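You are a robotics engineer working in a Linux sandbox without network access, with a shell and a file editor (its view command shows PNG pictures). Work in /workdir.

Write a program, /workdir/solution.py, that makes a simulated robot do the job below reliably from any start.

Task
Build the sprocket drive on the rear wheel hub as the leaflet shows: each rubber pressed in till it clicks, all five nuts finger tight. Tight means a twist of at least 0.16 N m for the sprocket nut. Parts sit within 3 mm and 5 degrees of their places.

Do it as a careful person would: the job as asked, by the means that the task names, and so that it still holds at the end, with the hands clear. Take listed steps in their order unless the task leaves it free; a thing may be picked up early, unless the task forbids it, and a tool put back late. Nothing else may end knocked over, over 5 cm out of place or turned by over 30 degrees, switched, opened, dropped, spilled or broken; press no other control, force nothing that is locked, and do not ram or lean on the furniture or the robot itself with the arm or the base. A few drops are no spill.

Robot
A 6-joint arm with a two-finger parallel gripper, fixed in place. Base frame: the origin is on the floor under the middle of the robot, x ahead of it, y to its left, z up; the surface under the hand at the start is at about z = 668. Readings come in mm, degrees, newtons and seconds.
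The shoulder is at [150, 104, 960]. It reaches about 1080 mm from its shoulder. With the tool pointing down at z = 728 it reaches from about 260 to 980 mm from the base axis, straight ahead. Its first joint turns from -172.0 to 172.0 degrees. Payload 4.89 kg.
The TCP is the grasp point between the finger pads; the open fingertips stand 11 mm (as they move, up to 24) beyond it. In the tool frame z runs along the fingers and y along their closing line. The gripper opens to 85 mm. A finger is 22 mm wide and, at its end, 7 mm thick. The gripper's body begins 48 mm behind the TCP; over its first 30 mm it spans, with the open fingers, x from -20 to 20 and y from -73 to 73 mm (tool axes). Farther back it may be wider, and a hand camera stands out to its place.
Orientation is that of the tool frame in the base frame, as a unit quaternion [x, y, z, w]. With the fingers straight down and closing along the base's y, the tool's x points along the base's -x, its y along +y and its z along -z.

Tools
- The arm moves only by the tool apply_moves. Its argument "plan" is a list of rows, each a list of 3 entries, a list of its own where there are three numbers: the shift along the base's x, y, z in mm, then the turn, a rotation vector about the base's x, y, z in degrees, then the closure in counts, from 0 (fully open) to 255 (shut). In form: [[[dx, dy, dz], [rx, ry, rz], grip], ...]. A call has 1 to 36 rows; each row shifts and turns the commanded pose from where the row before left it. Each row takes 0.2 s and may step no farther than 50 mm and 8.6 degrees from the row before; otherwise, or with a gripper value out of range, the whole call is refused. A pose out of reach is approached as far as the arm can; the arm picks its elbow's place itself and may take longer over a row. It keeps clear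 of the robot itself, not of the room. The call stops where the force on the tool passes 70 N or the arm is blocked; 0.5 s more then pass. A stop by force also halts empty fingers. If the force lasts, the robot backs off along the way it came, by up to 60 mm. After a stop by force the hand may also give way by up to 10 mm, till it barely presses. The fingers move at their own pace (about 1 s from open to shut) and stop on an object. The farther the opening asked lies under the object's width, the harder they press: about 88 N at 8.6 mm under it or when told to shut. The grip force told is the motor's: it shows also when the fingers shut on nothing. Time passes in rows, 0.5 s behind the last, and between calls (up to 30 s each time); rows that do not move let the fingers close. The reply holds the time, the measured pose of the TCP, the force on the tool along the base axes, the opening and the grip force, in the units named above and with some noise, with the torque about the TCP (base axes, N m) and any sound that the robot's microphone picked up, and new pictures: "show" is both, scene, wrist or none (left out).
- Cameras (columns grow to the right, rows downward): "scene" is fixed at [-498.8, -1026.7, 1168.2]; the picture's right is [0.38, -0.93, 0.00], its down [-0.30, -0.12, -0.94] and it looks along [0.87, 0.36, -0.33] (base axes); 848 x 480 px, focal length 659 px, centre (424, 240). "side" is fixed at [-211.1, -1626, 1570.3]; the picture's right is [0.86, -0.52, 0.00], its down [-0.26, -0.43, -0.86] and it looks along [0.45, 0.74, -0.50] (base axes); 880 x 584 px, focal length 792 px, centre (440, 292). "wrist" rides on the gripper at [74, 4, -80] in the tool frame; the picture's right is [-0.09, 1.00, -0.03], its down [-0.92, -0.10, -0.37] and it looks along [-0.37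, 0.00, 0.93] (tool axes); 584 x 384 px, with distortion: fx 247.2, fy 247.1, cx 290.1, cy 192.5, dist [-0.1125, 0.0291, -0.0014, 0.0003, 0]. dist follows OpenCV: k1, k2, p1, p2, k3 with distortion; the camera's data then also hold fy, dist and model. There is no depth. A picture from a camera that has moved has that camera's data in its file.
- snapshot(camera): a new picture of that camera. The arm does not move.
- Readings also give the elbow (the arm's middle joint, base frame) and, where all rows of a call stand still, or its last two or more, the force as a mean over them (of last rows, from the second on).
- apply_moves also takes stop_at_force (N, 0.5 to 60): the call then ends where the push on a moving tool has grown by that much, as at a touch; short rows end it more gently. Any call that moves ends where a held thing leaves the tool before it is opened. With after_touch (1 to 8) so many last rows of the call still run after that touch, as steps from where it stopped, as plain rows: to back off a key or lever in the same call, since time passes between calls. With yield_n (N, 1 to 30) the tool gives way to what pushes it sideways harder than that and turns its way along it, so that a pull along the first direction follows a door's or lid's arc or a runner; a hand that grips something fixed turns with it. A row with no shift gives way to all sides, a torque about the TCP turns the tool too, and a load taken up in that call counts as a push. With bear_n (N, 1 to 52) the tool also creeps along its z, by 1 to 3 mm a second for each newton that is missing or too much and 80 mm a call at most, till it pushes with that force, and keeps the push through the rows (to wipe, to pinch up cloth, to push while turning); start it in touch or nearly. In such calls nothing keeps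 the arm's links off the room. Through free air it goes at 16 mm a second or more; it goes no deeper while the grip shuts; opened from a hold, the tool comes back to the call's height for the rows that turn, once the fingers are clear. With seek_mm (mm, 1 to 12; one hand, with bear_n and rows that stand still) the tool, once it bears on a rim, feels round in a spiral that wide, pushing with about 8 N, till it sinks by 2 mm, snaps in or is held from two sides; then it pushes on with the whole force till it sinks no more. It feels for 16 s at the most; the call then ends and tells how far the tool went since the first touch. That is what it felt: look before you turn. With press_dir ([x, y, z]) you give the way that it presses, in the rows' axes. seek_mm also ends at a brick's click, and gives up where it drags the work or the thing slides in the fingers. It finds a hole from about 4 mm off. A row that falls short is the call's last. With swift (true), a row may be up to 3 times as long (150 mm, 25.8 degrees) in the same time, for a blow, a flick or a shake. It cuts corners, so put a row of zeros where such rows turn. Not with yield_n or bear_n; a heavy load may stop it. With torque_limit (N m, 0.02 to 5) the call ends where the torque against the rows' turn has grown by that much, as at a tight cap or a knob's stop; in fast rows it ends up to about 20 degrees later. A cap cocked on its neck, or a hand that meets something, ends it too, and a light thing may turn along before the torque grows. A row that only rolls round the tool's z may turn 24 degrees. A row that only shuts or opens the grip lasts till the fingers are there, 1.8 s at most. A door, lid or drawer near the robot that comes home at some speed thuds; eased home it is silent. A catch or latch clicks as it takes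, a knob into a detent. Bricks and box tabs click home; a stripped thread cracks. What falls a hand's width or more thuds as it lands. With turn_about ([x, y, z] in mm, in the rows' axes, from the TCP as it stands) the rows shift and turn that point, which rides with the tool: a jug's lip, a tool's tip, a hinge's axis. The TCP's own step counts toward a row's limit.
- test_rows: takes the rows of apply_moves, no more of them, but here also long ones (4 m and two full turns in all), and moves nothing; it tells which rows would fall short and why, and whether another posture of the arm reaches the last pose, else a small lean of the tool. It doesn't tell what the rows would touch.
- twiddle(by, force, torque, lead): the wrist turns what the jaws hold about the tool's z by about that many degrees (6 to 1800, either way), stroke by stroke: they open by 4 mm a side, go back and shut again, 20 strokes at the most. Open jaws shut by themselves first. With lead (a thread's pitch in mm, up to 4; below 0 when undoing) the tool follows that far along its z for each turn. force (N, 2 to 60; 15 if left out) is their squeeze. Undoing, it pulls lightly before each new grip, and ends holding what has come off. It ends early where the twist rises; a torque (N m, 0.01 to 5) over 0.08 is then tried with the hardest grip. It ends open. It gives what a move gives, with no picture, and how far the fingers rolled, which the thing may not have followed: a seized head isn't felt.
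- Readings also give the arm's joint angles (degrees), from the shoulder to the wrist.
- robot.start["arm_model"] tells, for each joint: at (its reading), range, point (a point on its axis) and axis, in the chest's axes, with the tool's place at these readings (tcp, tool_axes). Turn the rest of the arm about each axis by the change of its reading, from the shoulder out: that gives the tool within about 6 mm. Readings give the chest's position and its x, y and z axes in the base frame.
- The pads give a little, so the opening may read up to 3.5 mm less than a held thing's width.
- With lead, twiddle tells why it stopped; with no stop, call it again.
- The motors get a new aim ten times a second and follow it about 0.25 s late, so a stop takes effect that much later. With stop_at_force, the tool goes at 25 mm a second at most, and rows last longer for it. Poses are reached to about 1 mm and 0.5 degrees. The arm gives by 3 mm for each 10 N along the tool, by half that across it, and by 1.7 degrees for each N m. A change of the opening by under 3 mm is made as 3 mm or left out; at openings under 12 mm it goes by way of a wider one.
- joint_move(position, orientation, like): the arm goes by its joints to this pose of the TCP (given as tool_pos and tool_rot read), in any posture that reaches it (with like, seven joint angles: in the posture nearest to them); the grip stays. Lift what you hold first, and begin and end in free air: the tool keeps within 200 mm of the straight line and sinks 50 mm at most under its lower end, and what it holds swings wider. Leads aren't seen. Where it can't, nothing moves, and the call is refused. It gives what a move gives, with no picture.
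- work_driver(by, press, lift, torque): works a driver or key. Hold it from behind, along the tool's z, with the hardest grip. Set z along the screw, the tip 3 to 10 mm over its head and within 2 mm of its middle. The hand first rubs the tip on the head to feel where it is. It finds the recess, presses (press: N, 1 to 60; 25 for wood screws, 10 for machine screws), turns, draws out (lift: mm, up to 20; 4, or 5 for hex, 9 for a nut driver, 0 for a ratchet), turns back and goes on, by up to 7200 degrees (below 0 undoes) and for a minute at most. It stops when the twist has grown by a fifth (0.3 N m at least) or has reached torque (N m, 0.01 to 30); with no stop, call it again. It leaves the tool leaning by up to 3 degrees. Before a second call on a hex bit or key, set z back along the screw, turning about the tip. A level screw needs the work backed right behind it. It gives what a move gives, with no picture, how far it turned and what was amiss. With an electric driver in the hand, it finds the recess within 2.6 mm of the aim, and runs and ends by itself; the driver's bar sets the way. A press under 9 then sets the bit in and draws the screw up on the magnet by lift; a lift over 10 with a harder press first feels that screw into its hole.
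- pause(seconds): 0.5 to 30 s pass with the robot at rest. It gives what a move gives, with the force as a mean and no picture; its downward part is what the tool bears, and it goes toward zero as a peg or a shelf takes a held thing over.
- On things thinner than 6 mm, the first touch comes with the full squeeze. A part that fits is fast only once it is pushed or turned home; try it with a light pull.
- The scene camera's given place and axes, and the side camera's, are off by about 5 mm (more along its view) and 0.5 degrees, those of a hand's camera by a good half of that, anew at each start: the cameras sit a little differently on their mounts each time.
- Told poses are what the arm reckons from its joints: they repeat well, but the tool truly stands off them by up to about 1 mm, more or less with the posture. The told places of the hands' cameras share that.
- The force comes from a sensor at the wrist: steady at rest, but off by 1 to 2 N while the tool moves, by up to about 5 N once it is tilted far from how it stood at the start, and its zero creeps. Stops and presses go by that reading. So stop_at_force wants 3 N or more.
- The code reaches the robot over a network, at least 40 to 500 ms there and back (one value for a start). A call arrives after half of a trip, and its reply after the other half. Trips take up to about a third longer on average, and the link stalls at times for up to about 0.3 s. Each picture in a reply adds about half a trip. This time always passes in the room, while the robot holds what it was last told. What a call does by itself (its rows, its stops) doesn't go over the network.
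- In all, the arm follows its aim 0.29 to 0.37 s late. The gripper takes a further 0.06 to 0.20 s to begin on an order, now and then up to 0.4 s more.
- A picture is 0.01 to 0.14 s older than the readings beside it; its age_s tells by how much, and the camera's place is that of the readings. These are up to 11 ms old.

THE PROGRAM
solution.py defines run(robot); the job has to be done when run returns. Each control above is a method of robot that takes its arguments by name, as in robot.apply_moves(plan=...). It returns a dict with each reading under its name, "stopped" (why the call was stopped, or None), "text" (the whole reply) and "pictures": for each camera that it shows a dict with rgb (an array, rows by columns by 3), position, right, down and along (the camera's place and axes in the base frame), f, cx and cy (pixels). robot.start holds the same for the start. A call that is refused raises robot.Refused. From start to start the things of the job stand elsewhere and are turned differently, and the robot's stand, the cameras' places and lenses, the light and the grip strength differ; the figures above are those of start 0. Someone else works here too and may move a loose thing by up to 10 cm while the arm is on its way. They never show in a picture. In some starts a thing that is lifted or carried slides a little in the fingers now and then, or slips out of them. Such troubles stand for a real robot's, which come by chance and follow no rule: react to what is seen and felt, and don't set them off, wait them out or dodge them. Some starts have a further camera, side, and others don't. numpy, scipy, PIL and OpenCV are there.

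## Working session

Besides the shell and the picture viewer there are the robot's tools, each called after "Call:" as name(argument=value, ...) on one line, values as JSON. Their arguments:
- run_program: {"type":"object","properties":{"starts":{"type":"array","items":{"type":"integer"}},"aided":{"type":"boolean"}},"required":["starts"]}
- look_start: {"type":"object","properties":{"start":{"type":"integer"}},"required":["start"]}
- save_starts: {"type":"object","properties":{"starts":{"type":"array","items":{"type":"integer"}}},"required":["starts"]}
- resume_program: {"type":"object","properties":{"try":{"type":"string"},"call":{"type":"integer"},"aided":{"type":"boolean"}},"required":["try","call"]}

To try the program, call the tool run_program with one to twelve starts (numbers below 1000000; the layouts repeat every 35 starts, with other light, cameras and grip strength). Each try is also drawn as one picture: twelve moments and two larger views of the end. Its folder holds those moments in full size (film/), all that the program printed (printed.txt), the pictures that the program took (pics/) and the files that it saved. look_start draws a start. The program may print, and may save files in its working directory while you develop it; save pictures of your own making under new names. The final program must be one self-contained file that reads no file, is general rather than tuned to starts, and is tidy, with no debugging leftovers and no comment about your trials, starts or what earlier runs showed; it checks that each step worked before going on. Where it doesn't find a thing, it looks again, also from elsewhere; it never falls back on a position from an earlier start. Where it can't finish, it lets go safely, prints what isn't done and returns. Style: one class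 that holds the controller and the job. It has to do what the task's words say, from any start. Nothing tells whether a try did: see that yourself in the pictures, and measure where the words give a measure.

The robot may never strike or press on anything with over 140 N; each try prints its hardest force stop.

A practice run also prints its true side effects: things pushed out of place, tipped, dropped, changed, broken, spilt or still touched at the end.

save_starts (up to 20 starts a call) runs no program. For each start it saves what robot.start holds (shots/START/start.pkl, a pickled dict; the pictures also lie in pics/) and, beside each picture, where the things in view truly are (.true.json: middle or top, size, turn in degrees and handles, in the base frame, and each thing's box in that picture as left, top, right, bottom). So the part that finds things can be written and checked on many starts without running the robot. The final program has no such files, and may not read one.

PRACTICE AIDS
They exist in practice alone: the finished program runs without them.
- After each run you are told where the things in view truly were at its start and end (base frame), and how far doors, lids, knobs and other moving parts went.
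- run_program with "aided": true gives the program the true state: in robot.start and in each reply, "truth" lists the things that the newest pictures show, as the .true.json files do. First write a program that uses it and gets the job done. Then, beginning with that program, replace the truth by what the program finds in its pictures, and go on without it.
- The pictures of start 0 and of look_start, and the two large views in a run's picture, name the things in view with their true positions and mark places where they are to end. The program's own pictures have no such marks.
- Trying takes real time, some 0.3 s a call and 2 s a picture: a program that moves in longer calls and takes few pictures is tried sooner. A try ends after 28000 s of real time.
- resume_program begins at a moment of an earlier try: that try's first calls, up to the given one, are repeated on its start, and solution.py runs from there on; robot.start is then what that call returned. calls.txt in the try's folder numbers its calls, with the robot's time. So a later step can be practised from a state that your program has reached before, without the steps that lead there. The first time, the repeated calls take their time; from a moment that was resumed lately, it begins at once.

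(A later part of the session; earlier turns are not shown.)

Call:
run_program(starts=[4,9,10,12], aided=true)

```text
start 4: the program ran to its end; ended at 938 s after 390 calls; force stops 0; side effects: none; picture: runs/018_start4/film.png
truly, at the start (base frame, mm): distance sleeve middle [595.0, -607.0, 685.0], turned -89.0 degrees; sprocket carrier middle [685.0, -194.0, 703.0], turned 127.0 degrees; rear sprocket middle [714.0, -563.0, 695.0], turned -113.0 degrees; wheel spacer middle [582.0, -474.0, 687.0], turned 130.0 degrees; cush rubber middle [477.0, -357.0, 691.0], turned 102.0 degrees; cush rubber middle [605.0, -85.0, 691.0], turned -47.0 degrees; cush rubber middle [466.0, -411.0, 691.0], turned 67.0 degrees; cush rubber middle [529.0, -450.0, 691.0], turned -30.0 degrees; cush rubber middle [348.0, -205.0, 691.0], turned 59.0 degrees; sprocket nut middle [772.0, -306.0, 685.0], turned 53.0 degrees; sprocket nut middle [510.0, -613.0, 685.0], turned -45.0 degrees; sprocket nut middle [577.0, -311.0, 685.0], turned -70.0 degrees; sprocket nut middle [483.0, -589.0, 685.0], turned 135.0 degrees; sprocket nut middle [783.0, -409.0, 685.0], turned -45.0 degrees
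truly, at the end (base frame, mm): distance sleeve middle [661.0, -398.0, 743.0], turned -92.0 degrees; sprocket carrier middle [661.0, -398.0, 761.0], turned 159.0 degrees; rear sprocket middle [714.0, -563.0, 695.0], turned -113.0 degrees; wheel spacer middle [582.0, -474.0, 687.0], turned 130.0 degrees; cush rubber middle [633.0, -421.0, 735.0], turned 109.0 degrees; cush rubber middle [675.0, -432.0, 735.0], turned -1.0 degrees; cush rubber middle [630.0, -378.0, 735.0], turned -40.0 degrees; cush rubber middle [698.0, -396.0, 735.0], turned -141.0 degrees; cush rubber middle [671.0, -362.0, 735.0], turned 98.0 degrees; sprocket nut middle [772.0, -306.0, 685.0], turned 53.0 degrees; sprocket nut middle [510.0, -613.0, 685.0], turned -45.0 degrees; sprocket nut middle [577.0, -311.0, 685.0], turned -70.0 degrees; sprocket nut middle [483.0, -589.0, 685.0], turned 135.0 degrees; sprocket nut middle [786.0, -190.0, 685.0], turned -45.0 degrees; sprocket rest middle [710.0, -566.0, 687.0], turned -88.0 degrees; hub leaflet middle [935.0, -490.0, 798.0], turned -86.0 degrees
DRILL drop sleeve 0
The sleeve slipped out of the fingers right over its place.
DRILL drop rubber 0
The rubber slipped out of the fingers right over its place.
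DRILL drop rubber 2
Trying again: the rubber slipped out of the fingers.
DRILL drop carrier 0
The carrier slipped out of the fingers right over its place.
Trying again: the carrier is not felt in its place.
Stopped: no carrier was found.
Not home: 1 x carrier, 1 x sprocket, 5 x nut, 1 x spacer

start 9: the program ran to its end; ended at 1680 s after 746 calls; force stops 0; side effects: none; picture: runs/018_start9/film.png
truly, at the start (base frame, mm): distance sleeve middle [517.0, -483.0, 714.0], turned 136.0 degrees; sprocket carrier middle [649.0, -123.0, 735.0], turned 150.0 degrees; rear sprocket middle [765.0, -500.0, 727.0], turned -9.0 degrees; wheel spacer middle [515.0, -610.0, 716.0], turned 0.0 degrees; cush rubber middle [442.0, -168.0, 721.0], turned 88.0 degrees; cush rubber middle [446.0, -307.0, 721.0], turned -113.0 degrees; cush rubber middle [799.0, -218.0, 721.0], turned -139.0 degrees; cush rubber middle [491.0, -287.0, 721.0], turned -98.0 degrees; cush rubber middle [540.0, -330.0, 721.0], turned 167.0 degrees; sprocket nut middle [637.0, -520.0, 715.0], turned -122.0 degrees; sprocket nut middle [788.0, -359.0, 715.0], turned -15.0 degrees; sprocket nut middle [387.0, -170.0, 715.0], turned 141.0 degrees; sprocket nut middle [456.0, -522.0, 715.0], turned -52.0 degrees; sprocket nut middle [572.0, -429.0, 715.0], turned 132.0 degrees
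truly, at the end (base frame, mm): distance sleeve middle [671.0, -303.0, 784.0], turned 125.0 degrees; sprocket carrier middle [672.0, -303.0, 794.0], turned 140.0 degrees; rear sprocket middle [672.0, -302.0, 801.0], turned -4.0 degrees; wheel spacer middle [671.0, -303.0, 828.0], turned 5.0 degrees; cush rubber middle [641.0, -339.0, 774.0], turned 88.0 degrees; cush rubber middle [696.0, -342.0, 774.0], turned -49.0 degrees; cush rubber middle [674.0, -256.0, 775.0], turned -73.0 degrees; cush rubber middle [717.0, -291.0, 774.0], turned 161.0 degrees; sprocket nut middle [667.0, -360.0, 811.0], turned -172.0 degrees; sprocket nut middle [615.0, -317.0, 811.0], turned -48.0 degrees; sprocket nut middle [725.0, -324.0, 811.0], turned -106.0 degrees; sprocket nut middle [641.0, -254.0, 811.0], turned -106.0 degrees; sprocket nut middle [709.0, -258.0, 811.0], turned -101.0 degrees; hub leaflet middle [920.0, -186.0, 838.0], turned -82.0 degrees; sprocket rest middle [765.0, -510.0, 716.0], turned -95.0 degrees; fourth output gear middle [685.0, -652.0, 715.0], turned -82.0 degrees
DRILL drop sleeve 0
The sleeve slipped out of the fingers right over its place.
DRILL drop rubber 0
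The rubber slipped out of the fingers right over its place.
DRILL drop rubber 2
Trying again: the rubber slipped out of the fingers.
DRILL drop carrier 0
The carrier slipped out of the fingers right over its place.
DRILL drop sprocket 0
The sprocket slipped out of the fingers right over its place.
DRILL drop nut 0
DRILL drop nut 2
Trying again: the nut slipped out of the fingers.
DRILL drop spacer 0
The spacer slipped out of the fingers right over its place.
The sprocket drive is built.

start 10: the program ran to its end; ended at 674 s after 243 calls; force stops 1, the hardest at 89 N; side effects: none; picture: runs/018_start10/film.png
truly, at the start (base frame, mm): distance sleeve middle [679.0, 138.0, 813.0], turned -35.0 degrees; sprocket carrier middle [598.0, 493.0, 839.0], turned 65.0 degrees; rear sprocket middle [951.0, 196.0, 829.0], turned 141.0 degrees; wheel spacer middle [865.0, 41.0, 816.0], turned -34.0 degrees; cush rubber middle [624.0, 350.0, 822.0], turned -159.0 degrees; cush rubber middle [509.0, 309.0, 822.0], turned -131.0 degrees; cush rubber middle [589.0, 204.0, 822.0], turned -44.0 degrees; cush rubber middle [531.0, 254.0, 822.0], turned 3.0 degrees; cush rubber middle [395.0, 391.0, 822.0], turned -70.0 degrees; sprocket nut middle [817.0, 162.0, 814.0], turned -23.0 degrees; sprocket nut middle [786.0, -23.0, 814.0], turned -14.0 degrees; sprocket nut middle [750.0, 131.0, 814.0], turned -132.0 degrees; sprocket nut middle [661.0, 192.0, 814.0], turned 101.0 degrees; sprocket nut middle [565.0, 347.0, 814.0], turned -118.0 degrees
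truly, at the end (base frame, mm): distance sleeve middle [751.0, 297.0, 897.0], turned -68.0 degrees; sprocket carrier middle [598.0, 493.0, 839.0], turned 65.0 degrees; rear sprocket middle [951.0, 196.0, 829.0], turned 141.0 degrees; wheel spacer middle [865.0, 41.0, 816.0], turned -34.0 degrees; cush rubber middle [780.0, 335.0, 899.0], turned -117.0 degrees; cush rubber middle [509.0, 309.0, 822.0], turned -131.0 degrees; cush rubber middle [589.0, 204.0, 822.0], turned -44.0 degrees; cush rubber middle [808.0, 88.0, 822.0], turned -105.0 degrees; cush rubber middle [395.0, 391.0, 822.0], turned -70.0 degrees; sprocket nut middle [817.0, 162.0, 814.0], turned -23.0 degrees; sprocket nut middle [786.0, -23.0, 814.0], turned -14.0 degrees; sprocket nut middle [750.0, 131.0, 814.0], turned -132.0 degrees; sprocket nut middle [661.0, 192.0, 814.0], turned 101.0 degrees; sprocket nut middle [565.0, 347.0, 814.0], turned -118.0 degrees; fourth output gear middle [961.0, 16.0, 814.0], turned -52.0 degrees; sprocket rest middle [972.0, 200.0, 816.0], turned -47.0 degrees
DRILL drop sleeve 0
The sleeve slipped out of the fingers right over its place.
DRILL drop rubber 0
The rubber slipped out of the fingers right over its place.
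Trying again: the rubber is not felt in its place.
Trying again: the rubber has shifted in the fingers.
Trying again: the rubber has shifted in the fingers.
Trying again: the rubber has shifted in the fingers.
Trying again: stopped in row 2: the force on the tool passed its limit at 89 N (the readings are from after the stop); the commanded pose is now the measured one.
Trying again: the rubber has shifted in the fingers.
Trying again: the rubber has shifted in the fingers.
Trying again: the rubber has shifted in the fingers.
Stopped: the same step went wrong again and again.
Not home: 5 x rubber, 1 x carrier, 1 x sprocket, 5 x nut, 1 x spacer

start 12: the program ran to its end; ended at 948 s after 535 calls; force stops 0; side effects: none; picture: runs/018_start12/film.png
truly, at the start (base frame, mm): distance sleeve middle [287.0, -633.0, 774.0], turned 65.0 degrees; sprocket carrier middle [619.0, -368.0, 793.0], turned -8.0 degrees; rear sprocket middle [526.0, -783.0, 785.0], turned 66.0 degrees; wheel spacer middle [469.0, -677.0, 776.0], turned -124.0 degrees; cush rubber middle [455.0, -299.0, 780.0], turned 124.0 degrees; cush rubber middle [433.0, -576.0, 780.0], turned -37.0 degrees; cush rubber middle [496.0, -476.0, 780.0], turned 7.0 degrees; cush rubber middle [347.0, -299.0, 780.0], turned 29.0 degrees; cush rubber middle [443.0, -633.0, 780.0], turned 93.0 degrees; sprocket nut middle [423.0, -426.0, 774.0], turned -43.0 degrees; sprocket nut middle [344.0, -542.0, 774.0], turned -21.0 degrees; sprocket nut middle [589.0, -481.0, 774.0], turned -15.0 degrees; sprocket nut middle [492.0, -334.0, 774.0], turned -103.0 degrees; sprocket nut middle [377.0, -666.0, 774.0], turned 85.0 degrees; knurled cover nut middle [812.0, -168.0, 891.0],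 turned 76.0 degrees; cylinder head leaflet middle [637.0, 57.0, 907.0], turned 33.0 degrees
truly, at the end (base frame, mm): distance sleeve middle [559.0, -596.0, 838.0], turned 66.0 degrees; sprocket carrier middle [619.0, -368.0, 793.0], turned -8.0 degrees; rear sprocket middle [526.0, -783.0, 785.0], turned 66.0 degrees; wheel spacer middle [469.0, -677.0, 776.0], turned -124.0 degrees; cush rubber middle [455.0, -299.0, 780.0], turned 124.0 degrees; cush rubber middle [582.0, -560.0, 829.0], turned -129.0 degrees; cush rubber middle [496.0, -476.0, 780.0], turned 7.0 degrees; cush rubber middle [347.0, -299.0, 780.0], turned 29.0 degrees; cush rubber middle [485.0, -404.0, 780.0], turned -49.0 degrees; sprocket nut middle [423.0, -426.0, 774.0], turned -43.0 degrees; sprocket nut middle [344.0, -542.0, 774.0], turned -21.0 degrees; sprocket nut middle [589.0, -481.0, 774.0], turned -15.0 degrees; sprocket nut middle [492.0, -334.0, 774.0], turned -103.0 degrees; sprocket nut middle [377.0, -666.0, 774.0], turned 85.0 degrees; hub leaflet middle [787.0, -655.0, 907.0], turned -99.0 degrees; knurled cover nut middle [812.0, -168.0, 891.0], turned 76.0 degrees
DRILL drop sleeve 0
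The sleeve slipped out of the fingers right over its place.
DRILL drop rubber 0
The rubber slipped out of the fingers right over its place.
Trying again: the rubber is not felt in its place.
Trying again: the rubber would not go into its place.
DRILL drop rubber 2
Trying again: the rubber slipped out of the fingers.
Trying again: the rubber would not go into its place.
Trying again: the rubber would not go into its place.
Trying again: the rubber would not go into its place.
Trying again: the rubber would not go into its place.
Trying again: the rubber would not go into its place.
Stopped: the same step went wrong again and again.
Not home: 5 x rubber, 1 x carrier, 1 x sprocket, 5 x nut, 1 x spacer
```

```bash
cd /workdir && wc -l src/*.py && cat mk.sh && cat lg.sh
```

```text
  185 src/a_head.py
  131 src/b_vision.py
  110 src/c_fit.py
  160 src/d_parts.py
  193 src/e_motion.py
  258 src/f_find.py
  186 src/g_grasp.py
  245 src/h_job.py
   12 src/y_drill.py
   59 src/z_dev.py
 1539 total
#!/bin/bash
# usage: mk.sh [extra files...]
cd /workdir/src; cat [a-w]_*.py "$@" > ../solution.py; python3 -m py_compile ../solution.py; wc -l ../solution.py
#!/bin/bash
# usage: lg.sh run from to : compact log lines
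sed -n "$2,$3p" /workdir/runs/$1/log.txt | sed -E 's/>follow//; s/put_[a-z]+>//; s/slide_on>//; s/stopped in row ([0-9]+): /r\1 /; s/the force on the tool changed by as much as was asked[^{]*/force /; s/the torque grew[^{]*/torque /; s/ lean\[ ?-?0\. +-?0\. ?\]//; s/  +/ /g; s/T\[[^,]*, [^,]*, /T[/' | cut -c1-170
```

```bash
cd /workdir && cat src/h_job.py
```

```text
    # ------------------------------------------------------------ the leaflet's steps

    def seat(self, kind, place):
        """The middle of a part's top when it is home."""
        return at_height(place, self.hub[2] + PARTS[kind].seat * self.tall)

    def bulk(self, kind, place):
        """Top and radius of the cylinders that make up a part when it is home."""
        size, top = PARTS[kind], self.seat(kind, place)
        if kind != "carrier":
            return [(top, size.radius * self.wide)]
        plate, tips = (top + UP * (z - size.height) * self.tall for z in (size.disc, size.studs))
        studs = [(tip, STUDS.hole * self.wide) for tip in five(tips, STUDS.pitch * self.wide, self.pocket + 36)]
        return studs + [(plate, size.radius * self.wide), (top, size.width / 2 * self.wide)]

    def fell_at(self, place):
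        return self.lost is not None and apart(self.lost, place) < 4.0

    def press(self, point, opening, force, start=25.0):
        """Presses the fingertips on a point, till it clicks or with this force.

        Gives how much higher than the point the surface then stands.
        """
        if self.reading["grip_width"] < OPEN - 5:
            self.travel(self.lifted(self.pose, self.body(self.opening)))
        self.opening = opening
        poses = [pinch_pose(point + UP, 0.3, yaw, tilt, opening)
                 for yaw in range(-300, 300, 10) for tilt in range(0, 30, 5)]
        pose = self.best_pose(poses, hand_points(opening), lambda p: 200.0 * p[4], rise=start)
        self.travel(raised(pose, start))
        self.settle(raised(pose, start))
        unloaded = self.push
        self.feel(start + 7, 5.0, pace=2.0)
        for _ in range(10):
            lacking = (force if self.position[2] < pose[2] + 6 else min(force, 15.0)) - (self.push - unloaded)
            if self.clicked or lacking < 4 or self.position[2] < pose[2] - 6:
                break
            self.rise(-min(lacking, 12.0) / 2.5)
        excess = self.position[2] - pose[2] + 1
        self.rise(5 + (self.push - unloaded) / 2)
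        return excess

    def press_home(self, kind, place):
        """Presses a part down in its place and tells whether it is felt at the right height."""
        top = self.seat(kind, place)
        if kind == "rubber":
            heights = [self.press(top, 0.0, 60.0)]
        elif kind == "nut":
            heights = [self.press(top, 0.0, 5.0)]
        elif kind == "sprocket":
            heights = [self.press(p, 0.0, 8.0) for p in five(top, 50 * self.wide, self.pocket)[::2]]
        else:
            heights = [self.press(top, 2 * AXLE.radius * self.wide + 3, 12.0, self.axle[2] - top[2] + 18)]
        return np.abs(heights).max() < 2.5

    def hemmed_in(self, part):
        """Whether the finished drive would leave too little room to take a part from straight above."""
        self.built.append((self.seat("carrier", self.hub), PARTS["sprocket"].radius * self.wide))
        self.draw_relief(without=part)
        self.built.pop()
        pose = self.plan_grasp(part, [0])
        return not self.suits(part, pose, [0]) or self.crowding(pose, hand_points(40.0)) > 60

    def make_room(self):
        """Moves aside the nuts and the spacer that lie too near the hub to be taken later."""
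        for kind in ("nut", "spacer"):
            for place in [place for place in self.hints[kind][:8] if apart(place, self.hub) < 165]:
                part = self.visit(kind, place)
                if part and self.hemmed_in(part):
                    self.pick(part, range(-45, 46, 5))
                    self.put_down()
                self.draw_relief()

    def slide_on(self, kind, place):
        """Puts the sleeve or the spacer on the axle."""
        size = PARTS[kind]
        self.take(kind, self.axle, 20.0)
        yaw = self.hover_over(self.axle, range(-300, 300, 10))
        self.insert(self.axle, yaw, (AXLE.height - size.seat + size.height) * self.tall)

    def put_rubber(self, kind, pocket):
        self.take(kind, pocket, 40.0)
        across = bearing(pocket - self.hub) + np.add.outer(np.arange(-360, 361, 180), [-20, 0, 20])
        self.insert(pocket, self.hover_over(pocket, across.ravel()), (PARTS[kind].grip - 2) * self.tall)

    def put_wheel(self, kind, place):
        """Puts the carrier's pins into the rubbers, or the sprocket's holes over the studs."""
        size = PARTS[kind]
        entry = STUDS.height if kind == "sprocket" else AXLE.height - size.pins
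        mouth = place + UP * entry * self.tall
        self.take(kind, mouth, 40.0)
        yaw = self.hover_over(mouth, wrap(self.pocket + 36 - self.held.angle, 72) + np.arange(-288, 289, 72))
        depth = (entry - size.seat + size.height) * self.tall
        if kind == "sprocket":
            depth -= 0.2 * abs(self.held.tilt)
        self.insert(mouth, yaw + wrap(self.pocket + 36 - self.held.angle - yaw, 72), depth)

    def stroke(self, nut, yaw, by, lead=0.0, **limits):
        """Turns the hand from yaw clockwise round a nut, sinking by lead for each turn."""
        rate = 8.0 if abs(by) < 30 or nut.tilt else 22.0
        poses = [np.r_[nut.top - UP * lead * angle / 360 - attitude(yaw - angle, nut.tilt) @ nut.offset,
                       yaw - angle, nut.tilt]
                 for angle in np.linspace(0, by, int(abs(by) / (rate - 0.7)) + 2)[1:]]
        stopped = self.follow(poses, rate=rate, **limits)
        nut.top = nut.top - UP * lead * (yaw - self.pose[3]) / 360
        return stopped

    def start_nut(self, stud, yaw, by):
        """Turns the held nut onto a stud's first thread, so that it withstands a pull."""
        unloaded = self.push
        for _ in self.offers(stud, yaw):
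            self.feel(9.0, 6.0)
            nut = Record(top=self.position + self.axes @ self.held.top - 1.5 * UP,
                         offset=self.held.top, tilt=self.held.tilt)
            self.stroke(nut, yaw, by, STUDS.lead * self.tall, torque_limit=0.2)
            self.rise(5.0 + max(self.push - unloaded, 0.0) / 2)
            if self.push < unloaded - 4.5:
                nut.top = self.position + self.axes @ nut.offset - UP
                self.rise((self.push - unloaded) / 2)
                self.held = None
                return nut
        raise RuntimeError("the nut would not start on its stud")

    def tighten(self, nut, yaw, by):
        """Runs a started nut down, in strokes from yaw, till it takes the finger-tight twist.

        The last turns go in short steps, because a stop would turn the nut back a little.
        """
        width, lead = PARTS["nut"].width * self.wide, STUDS.lead * self.tall
        aim = TIGHT + 0.05
        for _ in range(4500 // by):
            loaded = self.twist
            self.grip(width + 9)
            if loaded - self.twist > TIGHT:
                return
            if loaded > aim:
                aim = self.twist + TIGHT + 0.05
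            back = 60 * ((yaw - self.pose[3] + 5) // 60)
            first = yaw if abs(self.pose[3] + back - yaw) < 2 else self.pose[3] + back
            self.stroke(nut, first - back, -back)
            self.grip(width - 12)
            loose = 360 * (nut.top[2] - self.seat("nut", nut.top)[2] - 2.0) / lead
            if loose > 30:
                self.stroke(nut, first, min(loose, by + first - yaw), lead, torque_limit=0.15)
            for _ in range(40):
                left = self.pose[3] - yaw + by
                if left < 3 or self.twist > aim:
                    break
                self.stroke(nut, self.pose[3], min(left, 20.0, 3 + 50 * (aim - self.twist)), lead)
        raise LookupError("a nut did not get tight")

    def put_nut(self, kind, place):
        """Screws a nut on. One that drops onto the stud's tip is gripped again right there."""
        size, stud = PARTS[kind], place + UP * STUDS.height * self.tall
        self.take(kind, stud, 75.0)
        yaws = [yaw for yaw in range(-300, 300, 2) if in_reach(self.carrying(stud + HOVER * UP, yaw))]
        by = 60 * ((yaws[-1] - yaws[0] - 4) // 60)
        yaw, tilt = (yaws[0] + yaws[-1] + by) / 2, self.held.tilt
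        try:
            nut = self.start_nut(stud, self.hover_over(stud, [yaw]), by)
        except RuntimeError:
            if not self.fell_at(stud):
                raise
            part = Record(kind=kind, top=stud + UP * size.height * self.tall, angle=0.0)
            pose = self.grasp_pose(part, yaw, tilt)
            self.grip(size.width * self.wide + 12)
            self.follow([raised(pose, 15.0)])
            self.seize(part, pose, tilt)
            nut = self.start_nut(stud, yaw, by)
        self.attempt(self.tighten, nut, yaw, by)

    # ------------------------------------------------------------ the whole job

    def attempt(self, step, *arguments):
        """Runs a step till it works. LookupError means that the job cannot go on."""
        for _ in range(7):
            try:
                if self.held:
                    self.put_down()
                return step(*arguments)
            except (RuntimeError, self.robot.Refused) as trouble:
                print(f"Trying again: {trouble}.")
        raise LookupError("the same step went wrong again and again")

    def bring(self, kind, place):
        """Brings a part to its place. One that drops right over it may get there by itself."""
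        steps = {"sleeve": self.slide_on, "rubber": self.put_rubber, "carrier": self.put_wheel,
                 "sprocket": self.put_wheel, "nut": self.put_nut, "spacer": self.slide_on}
        try:
            steps[kind](kind, place)
        except RuntimeError:
            if kind == "nut" or not self.fell_at(place):
                raise
            print(f"The {kind} slipped out of the fingers right over its place.")

    def mount_part(self, kind, place):
        """Puts a part on and checks by touch that it is home."""
        below, self.clicked = self.built, False
        for _ in range(3):
            self.attempt(self.bring, kind, place)
            self.built = below + self.bulk(kind, place)
            self.draw_relief()
            if any(self.attempt(self.press_home, kind, place) for _ in range(2)):
                self.missing[kind] -= self.clicked or kind != "rubber"
                self.hints[kind] = [other for other in self.hints[kind] if self.may_lie_at(kind, other)]
                return
            print(f"Trying again: the {kind} is not felt in its place.")
            self.travel(self.lifted(self.pose, self.body(self.opening)))
            self.built = below
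            self.hints[kind].insert(0, place)
            self.fallen.setdefault(kind, np.zeros(3))
        raise LookupError(f"the {kind} would not stay in its place")

    def build(self):
        """Mounts the parts in the leaflet's order, the nuts crosswise."""
        self.attempt(self.measure_workplace)
        self.mount_part("sleeve", self.hub)
        for pocket in five(self.hub, HUB.pitch * self.wide, self.pocket):
            self.mount_part("rubber", pocket)
        self.attempt(self.make_room)
        self.mount_part("carrier", self.hub)
        self.mount_part("sprocket", self.hub)
        for stud in five(self.hub, STUDS.pitch * self.wide, self.pocket + 36)[[0, 2, 4, 1, 3]]:
            self.mount_part("nut", stud)
        self.mount_part("spacer", self.hub)

    def withdraw(self):
        """Lets go of whatever the hand has, and takes it well clear of the work."""
        if self.reading["finger_force"] > 3:
            self.grip(self.reading["grip_width"] + 9)
        self.travel(drawn_in(raised(self.lifted(self.pose, self.body(self.opening)), 100.0)))

    def work(self):
        for stage in (self.build, lambda: self.attempt(self.withdraw)):
            try:
                stage()
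            except LookupError as trouble:
                print(f"Stopped: {trouble}.")
        left = [f"{count} x {kind}" for kind, count in self.missing.items() if count]
        print("Not home: " + ", ".join(left) if left else "The sprocket drive is built.")


def run(robot):
    SprocketDrive(robot).work()
```

```bash
cd /workdir && cat src/g_grasp.py
```

```text
    # ------------------------------------------------------------ taking and putting down

    def grasp_pose(self, part, yaw, tilt, aside=0.0):
        """The pose for a grip across a part's middle, or so far aside of it along the closing line."""
        size = PARTS[part.kind]
        foot = part.top[2] - size.height * self.tall
        tips = max(foot + size.grip * self.tall - 0.2 * abs(tilt), (self.bench if aside else foot) + 1.0)
        low = at_height(part.top + aside * heading(yaw + 90), tips)
        return pinch_pose(low, (part.top[2] - low[2]) / 2, yaw, tilt, size.width * self.wide)

    def best_pose(self, poses, body, extra=lambda pose: 0.0, rise=45.0):
        """Of these poses, the one that is clearest of things and can be reached from above."""
        yaw = self.pose[3]
        poses = [pose for pose in poses if in_reach(pose) and in_reach(raised(pose, rise))]
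        if not poses:
            raise RuntimeError("the place is out of reach")
        return min(poses, key=lambda p: self.crowding(p, body) + extra(p) + 0.01 * abs(p[3] - yaw))

    def suits(self, part, pose, tilts):
        """Whether a part taken in this pose can go straight to its place."""
        return pose[4] in tilts and (part.kind != "nut" or abs(wrap(pose[3] - part.angle - 30, 60)) < 5)

    def plan_grasp(self, part, tilts):
        """The best pose in which to take a part. The sprocket is taken by its wall."""
        def awkwardness(pose):
            eye = pose[:3] + 45 * UP + attitude(*pose[3:]) @ CAMERA
            poor_view = max(pose[4] - 23.0, 0.0) + 200.0 * hidden(part.top[None], eye, solids)[0]
            failures = sum(all(abs(pose - other) < (40, 40, 40, 35, 12)) for other in self.failed)
            return 0.4 * abs(pose[4]) + poor_view + 150.0 * failures + 35.0 * (not self.suits(part, pose, tilts))

        solids = [(*solid[:4], solid[4] + 8) for solid in self.solids if solid[4] > 50]
        asides = 54.5 * self.wide * np.array([-1, 1] if part.kind == "sprocket" else [0])
        choices = product(part.angle + np.arange(-360, 360, 10), range(-45, 46, 5), asides)
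        poses = [self.grasp_pose(part, *choice) for choice in choices]
        return self.best_pose(poses, hand_points(PARTS[part.kind].width * self.wide + 12), awkwardness)

    def hold(self, part, tilt):
        """Notes how a part, as just seen, sits in the hand, and the tilt at which it is upright."""
        size = PARTS[part.kind]
        half, axes = UP * size.height * self.tall / 2, attitude(self.pose[3], tilt)
        middle = (part.top - half - self.position) @ self.axes
        underside = np.vstack([circle(-half, share * size.radius * self.wide, count=24)[:, :3]
                               for share in (0.1, 0.4, 0.7, 1.0)])
        self.held = Record(kind=part.kind, angle=part.angle - self.pose[3], tilt=tilt,
                           top=middle + half @ axes, points=middle + underside @ axes)

    def carrying(self, foot, yaw):
        """The pose that has the middle of the held part's underside at foot."""
        top = foot + UP * PARTS[self.held.kind].height * self.tall
        return np.r_[top - attitude(yaw, self.held.tilt) @ self.held.top, yaw, self.held.tilt]

    def seize(self, part, pose, tilt):
        """Feels its way down to a pose and grips the part there."""
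        size = PARTS[part.kind]
        width = size.width * self.wide
        self.opening = width + 12
        self.settle(np.r_[at_height(pose, self.position[2]), pose[3:]])
        if self.feel(self.position[2] - pose[2], 5.0, pace=2.0):
            if self.position[2] > pose[2] + 2.5 + 0.2 * abs(pose[4]):
                raise RuntimeError(f"the hand met something on its way down to the {part.kind}")
            self.follow([raised(self.pose, 1.5)])
        self.grip(width - 12)
        give = 8.0 if part.kind in ("rubber", "sprocket") else 3.5
        if self.reading["finger_force"] < 8 or not -give < self.reading["grip_width"] - width < 6:
            self.grip(width + 12)
            raise RuntimeError(f"the fingers did not close on the {part.kind}")
        part.top -= self.axes[:, 1] * ((pose[:3] - self.position) @ self.axes[:, 1])
        self.hold(part, tilt)
        self.hints[part.kind] = [place for place in self.hints[part.kind] if apart(place, part.top) > 15]
        self.was_bare |= apart(self.grid, part.top) < size.radius * self.wide + 4
        self.loose.pop(part.kind, None)
        self.draw_relief(without=part)

    def pick(self, part, tilts):
        """Comes over a part, looks whether it is still there, and grips it."""
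        self.draw_relief(without=part)
        pose = self.plan_grasp(part, tilts)
        self.draw_relief()
        self.opening = PARTS[part.kind].width * self.wide + 24
        self.failed.append(pose)
        self.travel(raised(pose, 45.0))
        before, part = part, self.measure(part.kind, [self.look()], part.top, 8.0)
        if part.quality < 0.45:
            raise RuntimeError(f"the {part.kind} is no longer where it was")
        pose[:3] += part.top - before.top
        self.seize(part, pose, pose[4])
        self.failed.pop()
        return self.suits(part, pose, tilts)

    def lay_down(self, part):
        """Lays a part that stands on its head on its side, from where it can be stood up."""
        yaws = part.angle + 30 + np.arange(-360, 360, 60 if part.kind == "nut" else 20)
        tilt = self.tip_over(part, [self.grasp_pose(part, *choice) for choice in product(yaws, TIPPING)])
        self.fallen[part.kind] = -np.sign(tilt) * heading(self.pose[3])

    def stand_up(self, part):
        """Stands a lying part up, on its foot if it is known which end that is."""
        size = PARTS[part.kind]
        low = at_height(part.top, self.bench + 1.5)
        self.tip_over(part, [pinch_pose(low, size.radius * self.wide - 1.5, yaw, tilt, size.width * self.wide)
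                             for yaw, tilt in product(part.angle + np.arange(-360, 360, 180), TIPPING)
                             if tilt * heading(yaw) @ self.fallen[part.kind] <= 0])
        self.fallen[part.kind] = np.zeros(3)

    def tip_over(self, part, poses):
        """Takes a part with the hand leaning one way and puts it down leaning the other way.

        Gives the first of the two tilts.
        """
        self.opening = PARTS[part.kind].width * self.wide + 12
        self.draw_relief(without=part)
        pose = self.best_pose(poses, hand_points(self.opening), lambda p: -5.0 * abs(TIPPING[p[4]] - p[4]))
        self.draw_relief()
        self.travel(raised(pose, 45.0))
        self.seize(part, pose, TIPPING[pose[4]])
        self.put_down()
        return pose[4]

    def release(self):
        width, self.held = PARTS[self.held.kind].width * self.wide, None
        self.grip(width + 9)

    def put_down(self):
        """Stands the held part on a free spot within easy reach."""
        kind = self.held.kind
        spot = self.free_spot(PARTS[kind].radius * self.wide, self.position)
        poses = [self.carrying(spot + 15 * UP, yaw) for yaw in range(-300, 300, 15)]
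        self.travel(self.best_pose(poses, self.body(self.reading["grip_width"] + 9)))
        self.feel(24.0, 5.0)
        self.release()
        self.hints[kind].insert(0, spot)
        self.bare &= apart(self.grid, spot) > PARTS[kind].radius * self.wide
        if kind in LARGE:
            self.loose[kind] = spot
        self.draw_relief()

    def take(self, kind, mouth, swing):
        """Takes a part so that the hand can bring it over mouth, and turn by swing each way there."""
        size, self.lost = PARTS[kind], None
        tips = mouth + UP * (size.grip * self.tall + HOVER + 4)
        yaw = facing(tips)[3]
        least = next((tilt for tilt in range(0, 30, 5)
                      if all(in_reach(pinch_pose(tips, 5.0, yaw + by, tilt, size.width * self.wide))
                             for by in (-swing, swing))), 30)
        tilts = range(least or -35, 31, 5) if kind in LARGE else [least]
        for _ in range(4):
            part = self.locate(kind)
            self.hints[kind].insert(0, part.top)
            if part.inverted:
                self.lay_down(part)
            elif self.pick(part, tilts):
                return
            else:
                self.put_down()
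        raise RuntimeError(f"no fitting grip on the {kind} was found")

    def hover_over(self, mouth, yaws):
        """Brings the held part over mouth and measures anew how it sits. Gives the hand's yaw."""
        poses = [self.carrying(mouth + HOVER * UP, yaw) for yaw in yaws]
        pose = self.best_pose(poses, hand_points(self.reading["grip_width"]), rise=0.0)
        self.travel(pose)
        kind, top = self.held.kind, self.position + self.axes @ self.held.top
        slack = dict(rise=3.0, lean=3.0) if kind in LARGE else {}
        part = self.measure(kind, [self.look()], top, 10.0, **slack)
        plain = part.quality > (0.3 if slack else 0.4)
        if (not plain or np.hypot(*part.lean) > 3) if slack else (plain and apart(part.top, top) > 2.8):
            raise RuntimeError(f"the {kind} has shifted in the fingers")
        if plain and kind != "rubber":    # a rubber is squeezed out of round
            self.hold(part, pose[4])
        return pose[3]

    def offers(self, mouth, yaw):
        """Holds the part just over mouth, and each further time a little farther beside it."""
        for count in range(10):
            off = 0.6 * np.sqrt(count)
            foot = mouth + off * heading(137.5 * count) + 3 * UP
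            self.settle(self.carrying(foot, yaw + 0.4 * off * (-1) ** count))
            yield count

    def insert(self, mouth, yaw, depth):
        """Lowers the held part from mouth by depth and lets it go."""
        for _ in self.offers(mouth, yaw):
            self.feel(depth + 7, 7.0, pace=2.0)
            if self.carrying(mouth, yaw)[2] - self.position[2] > depth - min(8.0, 0.5 * depth):
                return self.release()
        raise RuntimeError(f"the {self.held.kind} would not go into its place")
```

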